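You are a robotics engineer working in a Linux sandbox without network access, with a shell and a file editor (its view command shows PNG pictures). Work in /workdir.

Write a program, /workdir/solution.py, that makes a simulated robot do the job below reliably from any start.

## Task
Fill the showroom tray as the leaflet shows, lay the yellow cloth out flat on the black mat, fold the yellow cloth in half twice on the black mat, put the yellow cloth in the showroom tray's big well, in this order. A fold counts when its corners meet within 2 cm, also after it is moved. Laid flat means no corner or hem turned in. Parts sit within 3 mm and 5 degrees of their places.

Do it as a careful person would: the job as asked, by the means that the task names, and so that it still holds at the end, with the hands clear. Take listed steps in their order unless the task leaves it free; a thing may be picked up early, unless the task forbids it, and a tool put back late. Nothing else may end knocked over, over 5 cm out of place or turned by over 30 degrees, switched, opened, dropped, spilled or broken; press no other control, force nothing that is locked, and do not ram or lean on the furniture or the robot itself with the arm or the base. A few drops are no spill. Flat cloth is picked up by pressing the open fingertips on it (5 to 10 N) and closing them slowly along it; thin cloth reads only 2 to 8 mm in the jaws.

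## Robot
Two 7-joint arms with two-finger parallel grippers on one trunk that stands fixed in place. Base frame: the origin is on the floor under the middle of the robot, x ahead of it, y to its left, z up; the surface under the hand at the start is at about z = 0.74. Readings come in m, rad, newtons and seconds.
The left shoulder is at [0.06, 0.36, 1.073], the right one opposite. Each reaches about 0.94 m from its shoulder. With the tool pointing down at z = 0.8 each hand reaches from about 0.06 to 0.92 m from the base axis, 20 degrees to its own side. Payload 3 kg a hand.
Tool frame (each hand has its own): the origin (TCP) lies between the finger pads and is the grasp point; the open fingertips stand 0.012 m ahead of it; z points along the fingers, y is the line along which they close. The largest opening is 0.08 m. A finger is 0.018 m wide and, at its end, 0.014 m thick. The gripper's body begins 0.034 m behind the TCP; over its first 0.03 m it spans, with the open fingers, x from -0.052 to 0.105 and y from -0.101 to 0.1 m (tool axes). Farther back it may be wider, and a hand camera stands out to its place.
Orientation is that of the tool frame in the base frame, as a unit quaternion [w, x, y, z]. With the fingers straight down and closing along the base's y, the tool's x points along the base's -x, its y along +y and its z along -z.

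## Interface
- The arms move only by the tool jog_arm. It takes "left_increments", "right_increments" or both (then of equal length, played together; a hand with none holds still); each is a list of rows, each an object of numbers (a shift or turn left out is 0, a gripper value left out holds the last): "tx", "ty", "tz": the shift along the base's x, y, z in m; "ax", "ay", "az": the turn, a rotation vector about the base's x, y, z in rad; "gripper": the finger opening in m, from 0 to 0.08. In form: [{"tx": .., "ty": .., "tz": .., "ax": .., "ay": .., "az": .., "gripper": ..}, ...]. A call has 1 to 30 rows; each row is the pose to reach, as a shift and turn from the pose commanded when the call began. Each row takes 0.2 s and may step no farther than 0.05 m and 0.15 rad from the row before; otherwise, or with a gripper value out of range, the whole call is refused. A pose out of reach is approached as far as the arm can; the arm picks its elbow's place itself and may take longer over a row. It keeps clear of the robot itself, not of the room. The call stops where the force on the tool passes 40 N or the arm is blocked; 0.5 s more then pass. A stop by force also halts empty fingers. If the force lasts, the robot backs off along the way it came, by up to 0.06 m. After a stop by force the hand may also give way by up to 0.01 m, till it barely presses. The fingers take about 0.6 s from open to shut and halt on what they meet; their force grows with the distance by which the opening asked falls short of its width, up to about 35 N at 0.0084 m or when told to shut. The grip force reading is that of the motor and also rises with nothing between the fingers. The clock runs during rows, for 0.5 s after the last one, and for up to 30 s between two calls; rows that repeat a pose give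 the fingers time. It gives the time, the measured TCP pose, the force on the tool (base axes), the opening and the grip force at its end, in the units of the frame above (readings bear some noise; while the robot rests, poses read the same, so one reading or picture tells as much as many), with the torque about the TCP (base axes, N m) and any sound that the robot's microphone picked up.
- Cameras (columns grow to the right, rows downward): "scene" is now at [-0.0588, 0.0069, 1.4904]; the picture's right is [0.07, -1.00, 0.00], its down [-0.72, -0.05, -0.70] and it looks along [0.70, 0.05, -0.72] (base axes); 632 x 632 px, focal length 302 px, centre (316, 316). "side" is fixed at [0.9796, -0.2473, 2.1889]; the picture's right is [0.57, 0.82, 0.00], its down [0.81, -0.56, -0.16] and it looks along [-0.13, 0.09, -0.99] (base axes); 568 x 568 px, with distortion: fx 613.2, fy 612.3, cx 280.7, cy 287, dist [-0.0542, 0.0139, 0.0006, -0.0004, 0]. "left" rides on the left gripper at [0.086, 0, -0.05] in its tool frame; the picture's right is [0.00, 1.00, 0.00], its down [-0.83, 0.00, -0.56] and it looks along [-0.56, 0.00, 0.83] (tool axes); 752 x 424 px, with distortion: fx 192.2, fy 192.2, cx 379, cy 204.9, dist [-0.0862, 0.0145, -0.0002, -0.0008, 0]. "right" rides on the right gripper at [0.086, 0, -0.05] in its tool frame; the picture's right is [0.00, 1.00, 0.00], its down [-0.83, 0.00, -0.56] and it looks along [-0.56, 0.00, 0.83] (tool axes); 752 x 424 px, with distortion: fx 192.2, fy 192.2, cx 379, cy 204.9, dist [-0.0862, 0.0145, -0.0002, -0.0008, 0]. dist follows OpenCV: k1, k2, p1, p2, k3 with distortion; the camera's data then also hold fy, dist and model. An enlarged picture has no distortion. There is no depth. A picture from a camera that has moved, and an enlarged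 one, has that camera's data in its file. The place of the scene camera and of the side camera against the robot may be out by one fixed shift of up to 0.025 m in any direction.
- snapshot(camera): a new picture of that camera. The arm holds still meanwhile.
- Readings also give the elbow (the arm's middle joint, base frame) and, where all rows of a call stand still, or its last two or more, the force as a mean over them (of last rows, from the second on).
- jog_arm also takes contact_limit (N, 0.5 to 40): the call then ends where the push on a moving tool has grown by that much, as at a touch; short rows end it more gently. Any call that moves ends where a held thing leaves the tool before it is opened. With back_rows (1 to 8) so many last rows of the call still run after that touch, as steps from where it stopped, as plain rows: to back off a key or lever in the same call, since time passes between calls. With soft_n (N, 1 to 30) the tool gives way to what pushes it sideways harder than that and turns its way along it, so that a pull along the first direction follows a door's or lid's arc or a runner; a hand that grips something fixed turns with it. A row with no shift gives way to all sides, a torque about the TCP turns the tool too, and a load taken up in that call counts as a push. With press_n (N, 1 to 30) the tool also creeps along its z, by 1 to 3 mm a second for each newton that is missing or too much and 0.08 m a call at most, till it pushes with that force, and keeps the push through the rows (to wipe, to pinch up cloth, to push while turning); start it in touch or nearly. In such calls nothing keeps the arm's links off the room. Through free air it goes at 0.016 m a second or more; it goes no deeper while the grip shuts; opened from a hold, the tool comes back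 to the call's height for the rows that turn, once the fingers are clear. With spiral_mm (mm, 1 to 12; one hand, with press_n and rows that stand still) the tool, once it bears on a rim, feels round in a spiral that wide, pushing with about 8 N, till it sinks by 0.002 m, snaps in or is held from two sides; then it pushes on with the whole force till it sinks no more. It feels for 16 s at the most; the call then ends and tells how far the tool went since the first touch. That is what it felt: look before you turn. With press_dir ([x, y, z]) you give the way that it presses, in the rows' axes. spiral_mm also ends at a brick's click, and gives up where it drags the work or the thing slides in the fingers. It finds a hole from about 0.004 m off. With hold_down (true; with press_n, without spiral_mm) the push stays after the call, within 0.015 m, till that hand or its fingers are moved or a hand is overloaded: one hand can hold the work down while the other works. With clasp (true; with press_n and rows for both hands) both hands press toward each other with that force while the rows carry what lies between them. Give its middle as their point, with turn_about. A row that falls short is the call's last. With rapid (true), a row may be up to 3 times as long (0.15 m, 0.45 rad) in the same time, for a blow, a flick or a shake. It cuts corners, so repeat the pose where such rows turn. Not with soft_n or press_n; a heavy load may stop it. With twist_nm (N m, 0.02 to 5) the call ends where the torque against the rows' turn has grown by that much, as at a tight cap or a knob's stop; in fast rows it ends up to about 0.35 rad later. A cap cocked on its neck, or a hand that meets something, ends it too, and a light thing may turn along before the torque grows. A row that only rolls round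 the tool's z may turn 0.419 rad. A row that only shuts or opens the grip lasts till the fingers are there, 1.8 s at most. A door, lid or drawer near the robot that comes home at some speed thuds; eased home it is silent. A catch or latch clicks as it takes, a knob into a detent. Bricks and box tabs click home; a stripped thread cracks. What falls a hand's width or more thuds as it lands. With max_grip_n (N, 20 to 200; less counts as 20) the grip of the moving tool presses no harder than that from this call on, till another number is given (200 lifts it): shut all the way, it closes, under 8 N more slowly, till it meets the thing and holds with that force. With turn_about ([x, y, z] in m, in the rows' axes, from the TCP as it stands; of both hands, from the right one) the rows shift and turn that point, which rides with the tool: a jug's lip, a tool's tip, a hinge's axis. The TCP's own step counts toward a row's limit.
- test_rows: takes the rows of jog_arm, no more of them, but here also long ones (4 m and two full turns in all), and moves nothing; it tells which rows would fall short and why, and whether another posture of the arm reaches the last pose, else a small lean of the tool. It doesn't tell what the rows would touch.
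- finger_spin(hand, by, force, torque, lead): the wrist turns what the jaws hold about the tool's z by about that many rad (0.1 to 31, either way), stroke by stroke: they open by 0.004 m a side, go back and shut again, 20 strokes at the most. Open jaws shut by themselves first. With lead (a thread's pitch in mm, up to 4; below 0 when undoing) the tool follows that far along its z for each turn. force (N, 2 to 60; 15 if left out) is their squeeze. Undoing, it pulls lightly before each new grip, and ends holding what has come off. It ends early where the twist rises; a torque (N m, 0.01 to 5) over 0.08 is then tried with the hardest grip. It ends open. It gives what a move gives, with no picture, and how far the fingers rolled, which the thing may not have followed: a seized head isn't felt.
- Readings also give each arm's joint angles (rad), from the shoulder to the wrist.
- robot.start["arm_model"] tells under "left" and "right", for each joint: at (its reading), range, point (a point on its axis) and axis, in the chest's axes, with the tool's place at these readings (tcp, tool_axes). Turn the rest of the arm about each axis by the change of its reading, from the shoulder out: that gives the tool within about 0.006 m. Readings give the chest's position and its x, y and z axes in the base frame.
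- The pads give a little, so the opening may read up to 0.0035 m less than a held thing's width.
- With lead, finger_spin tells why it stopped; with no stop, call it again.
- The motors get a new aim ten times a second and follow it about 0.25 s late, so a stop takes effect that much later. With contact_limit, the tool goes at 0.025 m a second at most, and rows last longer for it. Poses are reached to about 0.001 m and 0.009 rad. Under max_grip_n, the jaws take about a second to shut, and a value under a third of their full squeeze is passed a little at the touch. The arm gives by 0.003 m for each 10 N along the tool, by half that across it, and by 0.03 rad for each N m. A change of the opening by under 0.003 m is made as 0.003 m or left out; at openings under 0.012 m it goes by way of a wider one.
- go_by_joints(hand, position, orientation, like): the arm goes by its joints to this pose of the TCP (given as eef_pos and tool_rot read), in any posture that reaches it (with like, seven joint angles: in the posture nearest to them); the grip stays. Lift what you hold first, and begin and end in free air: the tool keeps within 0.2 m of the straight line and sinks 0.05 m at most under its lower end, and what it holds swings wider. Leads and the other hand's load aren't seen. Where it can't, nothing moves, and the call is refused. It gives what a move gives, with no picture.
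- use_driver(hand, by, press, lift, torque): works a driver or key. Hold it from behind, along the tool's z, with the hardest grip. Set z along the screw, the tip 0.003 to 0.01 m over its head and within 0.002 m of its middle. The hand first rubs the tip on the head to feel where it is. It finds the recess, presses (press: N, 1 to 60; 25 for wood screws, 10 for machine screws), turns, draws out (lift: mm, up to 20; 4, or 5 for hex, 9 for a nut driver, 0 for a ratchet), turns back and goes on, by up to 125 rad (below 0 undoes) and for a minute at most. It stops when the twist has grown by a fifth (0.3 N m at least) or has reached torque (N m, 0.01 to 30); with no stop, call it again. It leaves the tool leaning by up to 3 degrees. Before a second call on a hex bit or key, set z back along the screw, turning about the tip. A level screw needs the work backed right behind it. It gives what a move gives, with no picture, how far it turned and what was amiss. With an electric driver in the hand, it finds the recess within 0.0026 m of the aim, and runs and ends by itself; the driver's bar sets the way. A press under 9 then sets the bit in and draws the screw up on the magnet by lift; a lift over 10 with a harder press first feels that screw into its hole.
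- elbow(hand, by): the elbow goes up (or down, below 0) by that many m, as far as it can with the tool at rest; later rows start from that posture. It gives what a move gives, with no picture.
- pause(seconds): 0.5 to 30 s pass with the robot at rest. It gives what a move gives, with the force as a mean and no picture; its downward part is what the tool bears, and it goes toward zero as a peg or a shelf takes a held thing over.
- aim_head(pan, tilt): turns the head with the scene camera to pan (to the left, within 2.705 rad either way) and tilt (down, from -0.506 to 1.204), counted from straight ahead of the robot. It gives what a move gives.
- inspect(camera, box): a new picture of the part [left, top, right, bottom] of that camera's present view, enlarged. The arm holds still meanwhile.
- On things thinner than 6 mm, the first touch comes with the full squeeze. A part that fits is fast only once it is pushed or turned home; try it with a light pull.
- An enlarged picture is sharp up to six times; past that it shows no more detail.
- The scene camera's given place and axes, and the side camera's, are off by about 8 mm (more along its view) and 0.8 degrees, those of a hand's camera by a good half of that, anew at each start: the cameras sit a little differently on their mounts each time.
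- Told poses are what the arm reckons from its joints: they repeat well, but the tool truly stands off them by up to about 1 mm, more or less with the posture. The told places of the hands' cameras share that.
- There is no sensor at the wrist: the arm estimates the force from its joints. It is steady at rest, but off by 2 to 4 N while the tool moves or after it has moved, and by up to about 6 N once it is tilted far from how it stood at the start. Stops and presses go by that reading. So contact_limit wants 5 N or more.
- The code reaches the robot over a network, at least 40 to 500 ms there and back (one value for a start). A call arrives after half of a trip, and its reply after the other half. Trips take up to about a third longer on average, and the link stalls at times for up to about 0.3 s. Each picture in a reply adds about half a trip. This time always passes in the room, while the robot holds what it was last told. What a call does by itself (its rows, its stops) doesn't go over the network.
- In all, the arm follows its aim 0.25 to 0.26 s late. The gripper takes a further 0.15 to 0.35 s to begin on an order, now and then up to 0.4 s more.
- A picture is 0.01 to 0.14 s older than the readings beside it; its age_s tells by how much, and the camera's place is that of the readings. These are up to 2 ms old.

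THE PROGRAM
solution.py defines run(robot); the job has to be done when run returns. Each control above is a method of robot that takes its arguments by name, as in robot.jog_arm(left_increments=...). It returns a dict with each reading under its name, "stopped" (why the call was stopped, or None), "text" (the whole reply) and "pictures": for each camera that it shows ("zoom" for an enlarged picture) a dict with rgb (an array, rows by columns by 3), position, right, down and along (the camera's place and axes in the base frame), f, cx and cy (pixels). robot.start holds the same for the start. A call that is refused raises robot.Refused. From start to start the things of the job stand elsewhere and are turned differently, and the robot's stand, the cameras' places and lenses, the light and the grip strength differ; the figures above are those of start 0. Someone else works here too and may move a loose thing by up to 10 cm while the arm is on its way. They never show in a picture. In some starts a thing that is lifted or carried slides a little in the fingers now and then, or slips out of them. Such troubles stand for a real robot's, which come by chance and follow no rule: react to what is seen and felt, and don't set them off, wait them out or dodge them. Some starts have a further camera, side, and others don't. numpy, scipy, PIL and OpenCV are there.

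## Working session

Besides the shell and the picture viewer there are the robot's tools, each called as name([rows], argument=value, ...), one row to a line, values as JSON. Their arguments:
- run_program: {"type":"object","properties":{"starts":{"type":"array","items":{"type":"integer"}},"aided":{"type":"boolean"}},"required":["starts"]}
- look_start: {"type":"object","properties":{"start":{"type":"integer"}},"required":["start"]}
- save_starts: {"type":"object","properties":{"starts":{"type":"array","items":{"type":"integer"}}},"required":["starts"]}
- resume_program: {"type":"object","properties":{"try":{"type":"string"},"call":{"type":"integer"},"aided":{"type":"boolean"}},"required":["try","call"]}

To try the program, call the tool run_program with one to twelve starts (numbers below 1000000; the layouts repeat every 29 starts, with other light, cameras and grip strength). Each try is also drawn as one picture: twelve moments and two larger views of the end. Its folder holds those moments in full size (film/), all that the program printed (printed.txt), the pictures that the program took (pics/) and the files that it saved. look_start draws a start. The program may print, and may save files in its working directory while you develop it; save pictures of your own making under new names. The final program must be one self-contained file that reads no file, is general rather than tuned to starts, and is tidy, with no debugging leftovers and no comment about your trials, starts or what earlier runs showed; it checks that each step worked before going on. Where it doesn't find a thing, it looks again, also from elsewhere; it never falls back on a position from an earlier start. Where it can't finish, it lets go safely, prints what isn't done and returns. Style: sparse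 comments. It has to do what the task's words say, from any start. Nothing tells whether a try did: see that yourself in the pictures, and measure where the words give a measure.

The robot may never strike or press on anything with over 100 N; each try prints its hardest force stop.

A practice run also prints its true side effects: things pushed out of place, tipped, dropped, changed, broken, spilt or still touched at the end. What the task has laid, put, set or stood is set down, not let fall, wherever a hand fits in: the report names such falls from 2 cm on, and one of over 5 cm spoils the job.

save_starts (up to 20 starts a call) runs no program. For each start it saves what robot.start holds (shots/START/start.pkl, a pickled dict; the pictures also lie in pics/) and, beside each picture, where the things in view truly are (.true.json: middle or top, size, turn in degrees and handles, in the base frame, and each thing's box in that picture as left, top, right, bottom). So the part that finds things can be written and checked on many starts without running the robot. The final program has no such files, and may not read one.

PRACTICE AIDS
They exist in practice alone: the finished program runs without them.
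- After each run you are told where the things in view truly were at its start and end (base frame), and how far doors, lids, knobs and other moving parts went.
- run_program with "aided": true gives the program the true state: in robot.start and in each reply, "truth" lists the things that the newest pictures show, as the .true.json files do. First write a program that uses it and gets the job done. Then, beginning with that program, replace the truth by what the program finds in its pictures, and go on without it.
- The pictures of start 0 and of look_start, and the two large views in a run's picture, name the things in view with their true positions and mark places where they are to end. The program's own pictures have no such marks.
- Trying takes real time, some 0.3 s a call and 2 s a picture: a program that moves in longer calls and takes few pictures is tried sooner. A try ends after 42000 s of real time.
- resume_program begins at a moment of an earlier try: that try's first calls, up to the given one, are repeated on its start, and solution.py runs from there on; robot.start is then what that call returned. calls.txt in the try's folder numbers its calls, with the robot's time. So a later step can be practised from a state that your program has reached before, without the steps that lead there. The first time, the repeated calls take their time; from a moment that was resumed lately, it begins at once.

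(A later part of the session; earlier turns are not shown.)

run_program(starts=[214,215,216,217,218,219,220,221,222,234,236,242], aided=true)

```text
start 214: the program ran to its end; ended at 1722 s after 759 calls; force stops 0; side effects: none; picture: runs/121_start214/film.png
truly, at the start (base frame, m): small cleaner bottle middle [0.755, -0.072, 0.78], turned 15.0 degrees; round watch charger middle [0.652, -0.127, 0.746], turned -147.0 degrees; green watch head middle [0.679, -0.202, 0.745], turned -105.0 degrees; green strap pack middle [0.595, -0.06, 0.772], turned 173.0 degrees; round watch charger middle [0.847, -0.204, 0.746], turned 52.0 degrees; purple watch head middle [0.848, -0.031, 0.745], turned -30.0 degrees; purple strap pack middle [0.683, 0.022, 0.772], turned -103.0 degrees; round watch charger middle [0.667, -0.052, 0.746], turned -122.0 degrees; orange watch head middle [0.596, -0.201, 0.745], turned -43.0 degrees; orange strap pack middle [0.821, -0.129, 0.772], turned -135.0 degrees; round watch charger middle [0.736, 0.004, 0.746], turned -23.0 degrees; red watch head middle [0.596, 0.019, 0.745], turned 115.0 degrees; red strap pack middle [0.881, -0.145, 0.772], turned 171.0 degrees; yellow cloth middle [0.765, 0.223, 0.76], its own corners [[0.766, 0.321, 0.743], [0.743, 0.246, 0.743], [0.748, 0.087, 0.743], [0.702, 0.25, 0.746]], 27% lying open; black mat top [0.73, 0.24, 0.742], turned -90.0 degrees; showroom tray's big well top [0.638, -0.335, 0.748], turned -90.0 degrees
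truly, at the end (base frame, m): small cleaner bottle middle [0.848, -0.475, 0.788], turned 15.0 degrees; round watch charger middle [0.847, -0.274, 0.754], turned 18.0 degrees; green watch head middle [0.771, -0.282, 0.753], turned -90.0 degrees; green strap pack middle [0.573, -0.469, 0.78], turned -90.0 degrees; round watch charger middle [0.847, -0.324, 0.754], turned -83.0 degrees; purple watch head middle [0.769, -0.343, 0.753], turned -91.0 degrees; purple strap pack middle [0.618, -0.47, 0.78], turned -90.0 degrees; round watch charger middle [0.847, -0.425, 0.754], turned -108.0 degrees; orange watch head middle [0.769, -0.405, 0.753], turned -90.0 degrees; orange strap pack middle [0.661, -0.47, 0.78], turned -90.0 degrees; round watch charger middle [0.848, -0.375, 0.754], turned -38.0 degrees; red watch head middle [0.769, -0.467, 0.753], turned -90.0 degrees; red strap pack middle [0.705, -0.47, 0.78], turned 90.0 degrees; yellow cloth middle [0.642, -0.347, 0.755], its own corners [[0.698, -0.279, 0.749], [0.691, -0.29, 0.754], [0.702, -0.282, 0.754], [0.7, -0.287, 0.755]], 24% lying open; black mat top [0.73, 0.24, 0.742], turned -90.0 degrees; showroom tray's big well top [0.638, -0.334, 0.748], turned -90.0 degrees
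[14]

start 215: the program ran to its end; ended at 953 s after 534 calls; force stops 1, the hardest at 40 N; side effects: none; picture: runs/121_start215/film.png
truly, at the start (base frame, m): small cleaner bottle middle [0.675, -0.047, 0.78], turned -23.0 degrees; round watch charger middle [0.564, -0.108, 0.746], turned 147.0 degrees; green watch head middle [0.689, -0.187, 0.745], turned -74.0 degrees; green strap pack middle [0.779, 0.038, 0.772], turned 165.0 degrees; round watch charger middle [0.561, -0.201, 0.746], turned -45.0 degrees; purple watch head middle [0.692, -0.124, 0.745], turned -135.0 degrees; purple strap pack middle [0.887, -0.051, 0.772], turned 115.0 degrees; round watch charger middle [0.859, -0.161, 0.746], turned -10.0 degrees; orange watch head middle [0.598, -0.045, 0.745], turned -88.0 degrees; orange strap pack middle [0.768, -0.112, 0.772], turned -32.0 degrees; round watch charger middle [0.786, -0.031, 0.746], turned 142.0 degrees; red watch head middle [0.617, -0.193, 0.745], turned -6.0 degrees; red strap pack middle [0.694, 0.007, 0.772], turned 11.0 degrees; yellow cloth middle [0.765, 0.223, 0.76], its own corners [[0.764, 0.312, 0.743], [0.74, 0.228, 0.745], [0.705, 0.127, 0.743], [0.696, 0.256, 0.745]], 27% lying open; black mat top [0.73, 0.24, 0.742], turned -90.0 degrees; showroom tray's big well top [0.638, -0.335, 0.748], turned -90.0 degrees
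truly, at the end (base frame, m): small cleaner bottle middle [0.847, -0.475, 0.788], turned -22.0 degrees; round watch charger middle [0.847, -0.275, 0.754], turned 132.0 degrees; green watch head middle [0.771, -0.282, 0.753], turned -90.0 degrees; green strap pack middle [0.573, -0.47, 0.78], turned 90.0 degrees; round watch charger middle [0.848, -0.325, 0.754], turned -60.0 degrees; purple watch head middle [0.77, -0.344, 0.753], turned -90.0 degrees; purple strap pack middle [0.618, -0.469, 0.78], turned -90.0 degrees; round watch charger middle [0.848, -0.375, 0.754], turned -70.0 degrees; orange watch head middle [0.769, -0.406, 0.753], turned -90.0 degrees; orange strap pack middle [0.661, -0.47, 0.78], turned -90.0 degrees; round watch charger middle [0.847, -0.425, 0.754], turned 113.0 degrees; red watch head middle [0.769, -0.468, 0.753], turned -90.0 degrees; red strap pack middle [0.705, -0.47, 0.78], turned 90.0 degrees; yellow cloth middle [0.649, -0.349, 0.757], its own corners [[0.695, -0.274, 0.749], [0.701, -0.283, 0.749], [0.699, -0.279, 0.752], [0.692, -0.278, 0.751]], 23% lying open; black mat top [0.73, 0.24, 0.742], turned -90.0 degrees; showroom tray's big well top [0.638, -0.335, 0.748], turned -90.0 degrees
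[11]

start 216: the program ran to its end; ended at 1955 s after 778 calls; force stops 0; side effects: none; picture: runs/121_start216/film.png
truly, at the start (base frame, m): small cleaner bottle middle [0.728, -0.032, 0.78], turned 70.0 degrees; round watch charger middle [0.652, 0.029, 0.746], turned 143.0 degrees; green watch head middle [0.772, -0.157, 0.745], turned -107.0 degrees; green strap pack middle [0.622, -0.032, 0.772], turned -97.0 degrees; round watch charger middle [0.702, -0.098, 0.746], turned -140.0 degrees; purple watch head middle [0.859, -0.155, 0.745], turned -162.0 degrees; purple strap pack middle [0.55, -0.029, 0.772], turned -80.0 degrees; round watch charger middle [0.6, -0.19, 0.746], turned 139.0 degrees; orange watch head middle [0.83, -0.012, 0.745], turned 32.0 degrees; orange strap pack middle [0.844, -0.074, 0.772], turned -45.0 degrees; round watch charger middle [0.622, -0.125, 0.746], turned 53.0 degrees; red watch head middle [0.695, -0.198, 0.745], turned -59.0 degrees; red strap pack middle [0.557, -0.1, 0.772], turned 92.0 degrees; yellow cloth middle [0.744, 0.268, 0.759], its own corners [[0.758, 0.366, 0.743], [0.746, 0.276, 0.742], [0.699, 0.153, 0.743], [0.683, 0.314, 0.746]], 27% lying open; black mat top [0.73, 0.24, 0.742], turned -90.0 degrees; showroom tray's big well top [0.638, -0.335, 0.748], turned -90.0 degrees
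truly, at the end (base frame, m): small cleaner bottle middle [0.847, -0.475, 0.788], turned 70.0 degrees; round watch charger middle [0.848, -0.375, 0.754], turned -172.0 degrees; green watch head middle [0.77, -0.282, 0.753], turned -90.0 degrees; green strap pack middle [0.573, -0.47, 0.78], turned -90.0 degrees; round watch charger middle [0.848, -0.325, 0.754], turned 57.0 degrees; purple watch head middle [0.77, -0.344, 0.753], turned -90.0 degrees; purple strap pack middle [0.618, -0.47, 0.78], turned -90.0 degrees; round watch charger middle [0.847, -0.275, 0.754], turned 154.0 degrees; orange watch head middle [0.77, -0.406, 0.753], turned -90.0 degrees; orange strap pack middle [0.662, -0.471, 0.78], turned 90.0 degrees; round watch charger middle [0.848, -0.425, 0.754], turned -142.0 degrees; red watch head middle [0.77, -0.468, 0.753], turned -90.0 degrees; red strap pack middle [0.706, -0.47, 0.78], turned 90.0 degrees; yellow cloth middle [0.637, -0.345, 0.757], its own corners [[0.703, -0.29, 0.755], [0.699, -0.292, 0.753], [0.7, -0.286, 0.75], [0.706, -0.292, 0.756]], 22% lying open; black mat top [0.73, 0.24, 0.742], turned -90.0 degrees; showroom tray's big well top [0.638, -0.335, 0.748], turned -90.0 degrees
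[10]

start 217: the program ran to its end; ended at 957 s after 475 calls; force stops 0; side effects: none; picture: runs/121_start217/film.png
truly, at the start (base frame, m): small cleaner bottle middle [0.621, -0.054, 0.78], turned 127.0 degrees; round watch charger middle [0.776, -0.05, 0.746], turned -115.0 degrees; green watch head middle [0.676, -0.255, 0.745], turned -96.0 degrees; green strap pack middle [0.536, -0.237, 0.772], turned -166.0 degrees; round watch charger middle [0.689, -0.026, 0.746], turned -85.0 degrees; purple watch head middle [0.82, -0.216, 0.745], turned 52.0 degrees; purple strap pack middle [0.69, -0.082, 0.772], turned 6.0 degrees; round watch charger middle [0.747, -0.227, 0.746], turned 96.0 degrees; orange watch head middle [0.67, -0.164, 0.745], turned -96.0 degrees; orange strap pack middle [0.849, -0.054, 0.772], turned 22.0 degrees; round watch charger middle [0.856, -0.138, 0.746], turned -130.0 degrees; red watch head middle [0.564, -0.166, 0.745], turned -177.0 degrees; red strap pack middle [0.582, -0.116, 0.772], turned -7.0 degrees; yellow cloth middle [0.736, 0.245, 0.759], its own corners [[0.75, 0.33, 0.743], [0.72, 0.248, 0.743], [0.691, 0.119, 0.743], [0.673, 0.286, 0.75]], 27% lying open; black mat top [0.73, 0.19, 0.742], turned -90.0 degrees; showroom tray's big well top [0.638, -0.385, 0.748], turned -90.0 degrees
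truly, at the end (base frame, m): small cleaner bottle middle [0.848, -0.525, 0.788], turned 127.0 degrees; round watch charger middle [0.847, -0.475, 0.754], turned -145.0 degrees; green watch head middle [0.77, -0.332, 0.753], turned -90.0 degrees; green strap pack middle [0.574, -0.52, 0.78], turned -90.0 degrees; round watch charger middle [0.848, -0.376, 0.754], turned -25.0 degrees; purple watch head middle [0.771, -0.394, 0.753], turned -90.0 degrees; purple strap pack middle [0.618, -0.52, 0.78], turned -90.0 degrees; round watch charger middle [0.848, -0.326, 0.754], turned 96.0 degrees; orange watch head middle [0.77, -0.456, 0.753], turned -90.0 degrees; orange strap pack middle [0.662, -0.52, 0.78], turned -90.0 degrees; round watch charger middle [0.847, -0.425, 0.754], turned 154.0 degrees; red watch head middle [0.769, -0.518, 0.753], turned -90.0 degrees; red strap pack middle [0.706, -0.521, 0.78], turned -90.0 degrees; yellow cloth middle [0.646, -0.399, 0.756], its own corners [[0.689, -0.327, 0.75], [0.697, -0.335, 0.749], [0.702, -0.331, 0.751], [0.695, -0.333, 0.75]], 24% lying open; black mat top [0.73, 0.19, 0.742], turned -90.0 degrees; showroom tray's big well top [0.638, -0.385, 0.748], turned -90.0 degrees
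[14]

start 218: the program ran to its end; ended at 1557 s after 736 calls; force stops 0; side effects: none; picture: runs/121_start218/film.png
truly, at the start (base frame, m): small cleaner bottle middle [0.631, 0.114, 0.78], turned -155.0 degrees; round watch charger middle [0.526, -0.002, 0.746], turned 114.0 degrees; green watch head middle [0.729, -0.092, 0.745], turned -85.0 degrees; green strap pack middle [0.642, -0.013, 0.772], turned 122.0 degrees; round watch charger middle [0.72, 0.128, 0.746], turned 61.0 degrees; purple watch head middle [0.832, 0.003, 0.745], turned -72.0 degrees; purple strap pack middle [0.771, 0.07, 0.772], turned 1.0 degrees; round watch charger middle [0.609, 0.054, 0.746], turned -53.0 degrees; orange watch head middle [0.648, -0.088, 0.745], turned 81.0 degrees; orange strap pack middle [0.858, 0.112, 0.772], turned 80.0 degrees; round watch charger middle [0.729, -0.012, 0.746], turned 17.0 degrees; red watch head middle [0.683, 0.05, 0.745], turned 167.0 degrees; red strap pack middle [0.788, -0.076, 0.772], turned 166.0 degrees; yellow cloth middle [0.728, 0.35, 0.76], its own corners [[0.74, 0.44, 0.743], [0.725, 0.348, 0.742], [0.663, 0.23, 0.743], [0.685, 0.408, 0.747]], 27% lying open; black mat top [0.73, 0.34, 0.742], turned -90.0 degrees; showroom tray's big well top [0.638, -0.235, 0.748], turned -90.0 degrees
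truly, at the end (base frame, m): small cleaner bottle middle [0.848, -0.376, 0.788], turned -154.0 degrees; round watch charger middle [0.848, -0.175, 0.754], turned 114.0 degrees; green watch head middle [0.771, -0.183, 0.753], turned -90.0 degrees; green strap pack middle [0.574, -0.369, 0.78], turned 90.0 degrees; round watch charger middle [0.848, -0.225, 0.754], turned 16.0 degrees; purple watch head middle [0.771, -0.243, 0.753], turned -90.0 degrees; purple strap pack middle [0.618, -0.37, 0.78], turned -90.0 degrees; round watch charger middle [0.848, -0.275, 0.754], turned -38.0 degrees; orange watch head middle [0.771, -0.306, 0.753], turned -91.0 degrees; orange strap pack middle [0.662, -0.371, 0.78], turned 90.0 degrees; round watch charger middle [0.849, -0.325, 0.754], turned 17.0 degrees; red watch head middle [0.77, -0.368, 0.753], turned -90.0 degrees; red strap pack middle [0.706, -0.371, 0.78], turned -91.0 degrees; yellow cloth middle [0.638, -0.237, 0.752], its own corners [[0.706, -0.177, 0.749], [0.7, -0.175, 0.755], [0.696, -0.171, 0.752], [0.705, -0.175, 0.749]], 27% lying open; black mat top [0.73, 0.34, 0.742], turned -90.0 degrees; showroom tray's big well top [0.638, -0.235, 0.748], turned -90.0 degrees
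[12]

start 219: the program ran to its end; ended at 1007 s after 495 calls; force stops 0; side effects: none; picture: runs/121_start219/film.png
truly, at the start (base frame, m): small cleaner bottle middle [0.596, -0.121, 0.78], turned 139.0 degrees; round watch charger middle [0.568, -0.215, 0.746], turned -52.0 degrees; green watch head middle [0.72, -0.276, 0.745], turned -95.0 degrees; green strap pack middle [0.66, -0.167, 0.772], turned -8.0 degrees; round watch charger middle [0.783, -0.161, 0.746], turned 133.0 degrees; purple watch head middle [0.654, -0.084, 0.745], turned 106.0 degrees; purple strap pack middle [0.716, -0.129, 0.772], turned -176.0 degrees; round watch charger middle [0.868, -0.238, 0.746], turned -79.0 degrees; orange watch head middle [0.863, -0.123, 0.745], turned -88.0 degrees; orange strap pack middle [0.772, -0.086, 0.772], turned 12.0 degrees; round watch charger middle [0.573, -0.302, 0.746], turned -62.0 degrees; red watch head middle [0.646, -0.271, 0.745], turned 135.0 degrees; red strap pack middle [0.71, -0.19, 0.772], turned 80.0 degrees; yellow cloth middle [0.782, 0.144, 0.76], its own corners [[0.809, 0.24, 0.743], [0.756, 0.169, 0.743], [0.695, 0.069, 0.743], [0.708, 0.1, 0.743]], 22% lying open; black mat top [0.73, 0.14, 0.742], turned -90.0 degrees; showroom tray's big well top [0.638, -0.435, 0.748], turned -90.0 degrees
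truly, at the end (base frame, m): small cleaner bottle middle [0.848, -0.576, 0.788], turned 139.0 degrees; round watch charger middle [0.848, -0.475, 0.754], turned -127.0 degrees; green watch head middle [0.77, -0.382, 0.753], turned -90.0 degrees; green strap pack middle [0.574, -0.569, 0.78], turned -90.0 degrees; round watch charger middle [0.848, -0.526, 0.754], turned -32.0 degrees; purple watch head middle [0.77, -0.444, 0.753], turned -91.0 degrees; purple strap pack middle [0.618, -0.571, 0.78], turned -90.0 degrees; round watch charger middle [0.848, -0.425, 0.754], turned -109.0 degrees; orange watch head middle [0.77, -0.506, 0.753], turned -90.0 degrees; orange strap pack middle [0.662, -0.57, 0.78], turned 90.0 degrees; round watch charger middle [0.849, -0.375, 0.754], turned -48.0 degrees; red watch head middle [0.771, -0.568, 0.753], turned -90.0 degrees; red strap pack middle [0.705, -0.57, 0.78], turned 90.0 degrees; yellow cloth middle [0.641, -0.439, 0.753], its own corners [[0.703, -0.367, 0.749], [0.705, -0.377, 0.749], [0.7, -0.37, 0.751], [0.695, -0.374, 0.75]], 26% lying open; black mat top [0.73, 0.14, 0.742], turned -90.0 degrees; showroom tray's big well top [0.638, -0.435, 0.748], turned -90.0 degrees
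[11]

start 220: the program ran to its end; ended at 1137 s after 580 calls; force stops 0; side effects: none; picture: runs/121_start220/film.png
truly, at the start (base frame, m): small cleaner bottle middle [0.906, -0.16, 0.78], turned 15.0 degrees; round watch charger middle [0.638, -0.015, 0.746], turned 114.0 degrees; green watch head middle [0.669, -0.243, 0.745], turned -82.0 degrees; green strap pack middle [0.615, -0.084, 0.772], turned -110.0 degrees; round watch charger middle [0.79, -0.057, 0.746], turned -72.0 degrees; purple watch head middle [0.83, -0.139, 0.745], turned -172.0 degrees; purple strap pack middle [0.732, -0.094, 0.772], turned -59.0 degrees; round watch charger middle [0.678, -0.112, 0.746], turned 176.0 degrees; orange watch head middle [0.752, -0.18, 0.745], turned 63.0 degrees; orange strap pack middle [0.901, -0.097, 0.772], turned 146.0 degrees; round watch charger middle [0.559, -0.076, 0.746], turned 95.0 degrees; red watch head middle [0.679, -0.18, 0.745], turned -171.0 degrees; red strap pack middle [0.826, -0.207, 0.772], turned -38.0 degrees; yellow cloth middle [0.728, 0.203, 0.759], its own corners [[0.746, 0.3, 0.743], [0.713, 0.228, 0.743], [0.667, 0.086, 0.743], [0.656, 0.227, 0.747]], 27% lying open; black mat top [0.73, 0.19, 0.742], turned -90.0 degrees; showroom tray's big well top [0.638, -0.385, 0.748], turned -90.0 degrees
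truly, at the end (base frame, m): small cleaner bottle middle [0.848, -0.525, 0.788], turned -1.0 degrees; round watch charger middle [0.848, -0.326, 0.754], turned 158.0 degrees; green watch head middle [0.77, -0.332, 0.753], turned -90.0 degrees; green strap pack middle [0.573, -0.52, 0.78], turned -90.0 degrees; round watch charger middle [0.848, -0.425, 0.754], turned -132.0 degrees; purple watch head middle [0.77, -0.393, 0.753], turned -90.0 degrees; purple strap pack middle [0.619, -0.52, 0.78], turned -90.0 degrees; round watch charger middle [0.848, -0.476, 0.754], turned -49.0 degrees; orange watch head middle [0.77, -0.456, 0.753], turned -89.0 degrees; orange strap pack middle [0.661, -0.52, 0.78], turned -90.0 degrees; round watch charger middle [0.848, -0.376, 0.754], turned 91.0 degrees; red watch head middle [0.77, -0.518, 0.753], turned -91.0 degrees; red strap pack middle [0.706, -0.52, 0.78], turned -90.0 degrees; yellow cloth middle [0.644, -0.395, 0.754], its own corners [[0.698, -0.317, 0.749], [0.701, -0.328, 0.749], [0.699, -0.324, 0.752], [0.695, -0.324, 0.752]], 25% lying open; black mat top [0.73, 0.19, 0.742], turned -90.0 degrees; showroom tray's big well top [0.638, -0.385, 0.748], turned -90.0 degrees
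[11]

start 221: the program ran to its end; ended at 1278 s after 550 calls; force stops 0; side effects: none; picture: runs/121_start221/film.png
truly, at the start (base frame, m): small cleaner bottle middle [0.543, -0.011, 0.78], turned -9.0 degrees; round watch charger middle [0.583, -0.109, 0.746], turned -171.0 degrees; green watch head middle [0.754, -0.189, 0.745], turned -84.0 degrees; green strap pack middle [0.752, -0.136, 0.772], turned -10.0 degrees; round watch charger middle [0.671, -0.198, 0.746], turned 59.0 degrees; purple watch head middle [0.899, -0.163, 0.745], turned -111.0 degrees; purple strap pack middle [0.733, -0.005, 0.772], turned 12.0 degrees; round watch charger middle [0.635, 0.034, 0.746], turned -9.0 degrees; orange watch head middle [0.658, -0.131, 0.745], turned 97.0 degrees; orange strap pack middle [0.802, -0.084, 0.772], turned -3.0 degrees; round watch charger middle [0.873, -0.051, 0.746], turned 94.0 degrees; red watch head middle [0.624, -0.03, 0.745], turned 129.0 degrees; red strap pack middle [0.55, 0.047, 0.773], turned -23.0 degrees; yellow cloth middle [0.774, 0.256, 0.762], its own corners [[0.805, 0.35, 0.743], [0.804, 0.256, 0.743], [0.715, 0.13, 0.743], [0.704, 0.281, 0.761]], 24% lying open; black mat top [0.73, 0.24, 0.742], turned -90.0 degrees; showroom tray's big well top [0.638, -0.335, 0.748], turned -90.0 degrees
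truly, at the end (base frame, m): small cleaner bottle middle [0.847, -0.475, 0.788], turned -8.0 degrees; round watch charger middle [0.847, -0.274, 0.754], turned -170.0 degrees; green watch head middle [0.771, -0.281, 0.753], turned -90.0 degrees; green strap pack middle [0.574, -0.47, 0.78], turned 89.0 degrees; round watch charger middle [0.848, -0.325, 0.754], turned 134.0 degrees; purple watch head middle [0.771, -0.344, 0.753], turned -90.0 degrees; purple strap pack middle [0.617, -0.47, 0.78], turned 90.0 degrees; round watch charger middle [0.847, -0.374, 0.754], turned 144.0 degrees; orange watch head middle [0.77, -0.405, 0.753], turned -90.0 degrees; orange strap pack middle [0.662, -0.47, 0.78], turned 90.0 degrees; round watch charger middle [0.848, -0.425, 0.754], turned 4.0 degrees; red watch head middle [0.77, -0.468, 0.753], turned -90.0 degrees; red strap pack middle [0.705, -0.47, 0.78], turned -90.0 degrees; yellow cloth middle [0.649, -0.336, 0.755], its own corners [[0.706, -0.267, 0.749], [0.703, -0.274, 0.75], [0.704, -0.27, 0.75], [0.698, -0.279, 0.754]], 23% lying open; black mat top [0.73, 0.24, 0.742], turned -90.0 degrees; showroom tray's big well top [0.638, -0.335, 0.748], turned -90.0 degrees
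[15]

start 222: the program ran to its end; ended at 979 s after 540 calls; force stops 0; side effects: none; picture: runs/121_start222/film.png
truly, at the start (base frame, m): small cleaner bottle middle [0.609, -0.029, 0.78], turned 157.0 degrees; round watch charger middle [0.826, -0.169, 0.746], turned 31.0 degrees; green watch head middle [0.708, -0.24, 0.745], turned -86.0 degrees; green strap pack middle [0.754, -0.155, 0.772], turned -38.0 degrees; round watch charger middle [0.689, -0.085, 0.746], turned -61.0 degrees; purple watch head middle [0.626, -0.103, 0.745], turned -92.0 degrees; purple strap pack middle [0.689, -0.153, 0.772], turned 107.0 degrees; round watch charger middle [0.552, -0.104, 0.746], turned 155.0 degrees; orange watch head middle [0.571, -0.171, 0.745], turned -92.0 degrees; orange strap pack middle [0.873, -0.111, 0.772], turned -171.0 degrees; round watch charger middle [0.816, -0.237, 0.746], turned 160.0 degrees; red watch head middle [0.648, -0.214, 0.745], turned 173.0 degrees; red strap pack middle [0.802, -0.061, 0.772], turned -152.0 degrees; yellow cloth middle [0.71, 0.222, 0.761], its own corners [[0.738, 0.298, 0.743], [0.691, 0.224, 0.743], [0.661, 0.117, 0.743], [0.657, 0.27, 0.743]], 27% lying open; black mat top [0.73, 0.19, 0.742], turned -90.0 degrees; showroom tray's big well top [0.638, -0.385, 0.748], turned -90.0 degrees
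truly, at the end (base frame, m): small cleaner bottle middle [0.847, -0.525, 0.788], turned 157.0 degrees; round watch charger middle [0.848, -0.475, 0.754], turned -130.0 degrees; green watch head middle [0.77, -0.332, 0.753], turned -90.0 degrees; green strap pack middle [0.574, -0.521, 0.78], turned -90.0 degrees; round watch charger middle [0.848, -0.425, 0.754], turned -74.0 degrees; purple watch head middle [0.77, -0.394, 0.753], turned -91.0 degrees; purple strap pack middle [0.617, -0.52, 0.78], turned 90.0 degrees; round watch charger middle [0.848, -0.325, 0.754], turned 155.0 degrees; orange watch head middle [0.77, -0.456, 0.753], turned -90.0 degrees; orange strap pack middle [0.662, -0.52, 0.78], turned 90.0 degrees; round watch charger middle [0.848, -0.375, 0.754], turned -170.0 degrees; red watch head middle [0.77, -0.518, 0.753], turned -91.0 degrees; red strap pack middle [0.706, -0.52, 0.78], turned 90.0 degrees; yellow cloth middle [0.641, -0.392, 0.754], its own corners [[0.698, -0.326, 0.752], [0.705, -0.331, 0.752], [0.707, -0.333, 0.752], [0.706, -0.334, 0.749]], 24% lying open; black mat top [0.73, 0.19, 0.742], turned -90.0 degrees; showroom tray's big well top [0.638, -0.385, 0.748], turned -90.0 degrees
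[12]

start 234: the program ran to its end; ended at 3256 s after 1521 calls; force stops 0; side effects: none; picture: runs/121_start234/film.png
truly, at the start (base frame, m): small cleaner bottle middle [0.648, 0.009, 0.78], turned -90.0 degrees; round watch charger middle [0.641, -0.091, 0.746], turned -127.0 degrees; green watch head middle [0.739, -0.189, 0.745], turned -66.0 degrees; green strap pack middle [0.827, -0.135, 0.772], turned -6.0 degrees; round watch charger middle [0.646, -0.157, 0.746], turned -91.0 degrees; purple watch head middle [0.907, -0.109, 0.745], turned -22.0 degrees; purple strap pack middle [0.698, -0.002, 0.772], turned 73.0 degrees; round watch charger middle [0.751, -0.104, 0.746], turned 109.0 degrees; orange watch head middle [0.587, -0.002, 0.745], turned 110.0 degrees; orange strap pack middle [0.813, -0.076, 0.772], turned -42.0 degrees; round watch charger middle [0.841, -0.205, 0.746], turned 114.0 degrees; red watch head middle [0.829, 0.014, 0.745], turned 110.0 degrees; red strap pack middle [0.754, -0.027, 0.772], turned -106.0 degrees; yellow cloth middle [0.786, 0.245, 0.761], its own corners [[0.817, 0.328, 0.743], [0.79, 0.24, 0.743], [0.709, 0.143, 0.743], [0.723, 0.296, 0.744]], 28% lying open; black mat top [0.78, 0.24, 0.742], turned -90.0 degrees; showroom tray's big well top [0.688, -0.335, 0.748], turned -90.0 degrees
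truly, at the end (base frame, m): small cleaner bottle middle [0.897, -0.475, 0.788], turned -75.0 degrees; round watch charger middle [0.898, -0.324, 0.754], turned 83.0 degrees; green watch head middle [0.82, -0.281, 0.753], turned -90.0 degrees; green strap pack middle [0.624, -0.47, 0.78], turned -90.0 degrees; round watch charger middle [0.899, -0.275, 0.754], turned -61.0 degrees; purple watch head middle [0.82, -0.345, 0.753], turned -90.0 degrees; purple strap pack middle [0.668, -0.469, 0.78], turned 90.0 degrees; round watch charger middle [0.898, -0.425, 0.754], turned 34.0 degrees; orange watch head middle [0.821, -0.406, 0.753], turned -90.0 degrees; orange strap pack middle [0.712, -0.469, 0.78], turned -90.0 degrees; round watch charger middle [0.898, -0.375, 0.754], turned -21.0 degrees; red watch head middle [0.82, -0.468, 0.753], turned -90.0 degrees; red strap pack middle [0.755, -0.469, 0.78], turned -91.0 degrees; yellow cloth middle [0.695, -0.338, 0.756], its own corners [[0.745, -0.261, 0.749], [0.749, -0.262, 0.755], [0.745, -0.272, 0.754], [0.741, -0.275, 0.755]], 24% lying open; black mat top [0.78, 0.24, 0.742], turned -90.0 degrees; showroom tray's big well top [0.688, -0.335, 0.748], turned -90.0 degrees
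[16]

start 236: the program ran to its end; ended at 4285 s after 1784 calls; force stops 0; side effects: none; picture: runs/121_start236/film.png
truly, at the start (base frame, m): small cleaner bottle middle [0.65, 0.018, 0.78], turned -12.0 degrees; round watch charger middle [0.543, -0.195, 0.746], turned -93.0 degrees; green watch head middle [0.722, -0.16, 0.745], turned -65.0 degrees; green strap pack middle [0.76, -0.044, 0.772], turned 175.0 degrees; round watch charger middle [0.666, -0.039, 0.746], turned -144.0 degrees; purple watch head middle [0.585, -0.11, 0.745], turned 81.0 degrees; purple strap pack middle [0.772, 0.011, 0.772], turned -96.0 degrees; round watch charger middle [0.871, -0.038, 0.746], turned -129.0 degrees; orange watch head middle [0.644, -0.181, 0.745], turned 4.0 degrees; orange strap pack middle [0.823, -0.197, 0.772], turned 28.0 degrees; round watch charger middle [0.57, 0.005, 0.746], turned 158.0 degrees; red watch head middle [0.842, -0.123, 0.745], turned -14.0 degrees; red strap pack middle [0.651, -0.103, 0.772], turned -28.0 degrees; yellow cloth middle [0.761, 0.232, 0.762], its own corners [[0.765, 0.32, 0.743], [0.759, 0.231, 0.743], [0.727, 0.109, 0.743], [0.701, 0.264, 0.743]], 25% lying open; black mat top [0.73, 0.24, 0.742], turned -90.0 degrees; showroom tray's big well top [0.638, -0.335, 0.748], turned -90.0 degrees
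truly, at the end (base frame, m): small cleaner bottle middle [0.848, -0.475, 0.788], turned -15.0 degrees; round watch charger middle [0.848, -0.275, 0.754], turned -47.0 degrees; green watch head middle [0.769, -0.282, 0.753], turned -91.0 degrees; green strap pack middle [0.574, -0.47, 0.78], turned -90.0 degrees; round watch charger middle [0.848, -0.375, 0.754], turned -174.0 degrees; purple watch head middle [0.77, -0.344, 0.753], turned -89.0 degrees; purple strap pack middle [0.618, -0.47, 0.78], turned -90.0 degrees; round watch charger middle [0.848, -0.425, 0.754], turned 139.0 degrees; orange watch head middle [0.77, -0.406, 0.753], turned -90.0 degrees; orange strap pack middle [0.662, -0.47, 0.78], turned 90.0 degrees; round watch charger middle [0.849, -0.325, 0.754], turned 158.0 degrees; red watch head middle [0.77, -0.468, 0.753], turned -90.0 degrees; red strap pack middle [0.706, -0.47, 0.78], turned -90.0 degrees; yellow cloth middle [0.729, 0.064, 0.747], its own corners [[0.808, -0.067, 0.756], [0.841, 0.104, 0.743], [0.601, 0.2, 0.743], [0.642, -0.041, 0.761]], 66% lying open; black mat top [0.73, 0.24, 0.742], turned -90.0 degrees; showroom tray's big well top [0.638, -0.335, 0.748], turned -90.0 degrees
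Trouble('limit')

start 242: the program ran to its end; ended at 3751 s after 1713 calls; force stops 0; side effects: none; picture: runs/121_start242/film.png
truly, at the start (base frame, m): small cleaner bottle middle [0.573, 0.038, 0.78], turned 170.0 degrees; round watch charger middle [0.85, 0.075, 0.746], turned 47.0 degrees; green watch head middle [0.738, -0.096, 0.745], turned -82.0 degrees; green strap pack middle [0.642, -0.073, 0.772], turned 72.0 degrees; round watch charger middle [0.75, -0.023, 0.746], turned 80.0 degrees; purple watch head middle [0.761, 0.103, 0.745], turned 130.0 degrees; purple strap pack middle [0.56, 0.111, 0.772], turned -86.0 degrees; round watch charger middle [0.856, -0.106, 0.746], turned 33.0 degrees; orange watch head middle [0.554, -0.018, 0.745], turned -90.0 degrees; orange strap pack middle [0.845, -0.04, 0.772], turned -91.0 degrees; round watch charger middle [0.664, -0.014, 0.746], turned -95.0 degrees; red watch head middle [0.691, 0.103, 0.745], turned -147.0 degrees; red strap pack middle [0.684, 0.042, 0.772], turned 39.0 degrees; yellow cloth middle [0.777, 0.354, 0.765], its own corners [[0.808, 0.446, 0.743], [0.766, 0.363, 0.743], [0.708, 0.252, 0.743], [0.719, 0.4, 0.745]], 25% lying open; black mat top [0.73, 0.34, 0.742], turned -90.0 degrees; showroom tray's big well top [0.638, -0.235, 0.748], turned -90.0 degrees
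truly, at the end (base frame, m): small cleaner bottle middle [0.848, -0.374, 0.788], turned 166.0 degrees; round watch charger middle [0.848, -0.325, 0.754], turned -29.0 degrees; green watch head middle [0.771, -0.182, 0.753], turned -90.0 degrees; green strap pack middle [0.573, -0.37, 0.78], turned 90.0 degrees; round watch charger middle [0.849, -0.176, 0.754], turned -56.0 degrees; purple watch head middle [0.77, -0.243, 0.753], turned -90.0 degrees; purple strap pack middle [0.618, -0.37, 0.78], turned -91.0 degrees; round watch charger middle [0.849, -0.224, 0.754], turned 3.0 degrees; orange watch head middle [0.77, -0.306, 0.753], turned -91.0 degrees; orange strap pack middle [0.662, -0.37, 0.78], turned -89.0 degrees; round watch charger middle [0.848, -0.274, 0.754], turned 115.0 degrees; red watch head middle [0.77, -0.368, 0.753], turned -90.0 degrees; red strap pack middle [0.706, -0.371, 0.78], turned 90.0 degrees; yellow cloth middle [0.575, 0.313, 0.73], its own corners [[0.695, 0.448, 0.743], [0.491, 0.432, 0.666], [0.498, 0.176, 0.662], [0.689, 0.208, 0.747]], 67% lying open; black mat top [0.73, 0.34, 0.742], turned -90.0 degrees; showroom tray's big well top [0.638, -0.235, 0.748], turned -90.0 degrees
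Trouble('limit')
```

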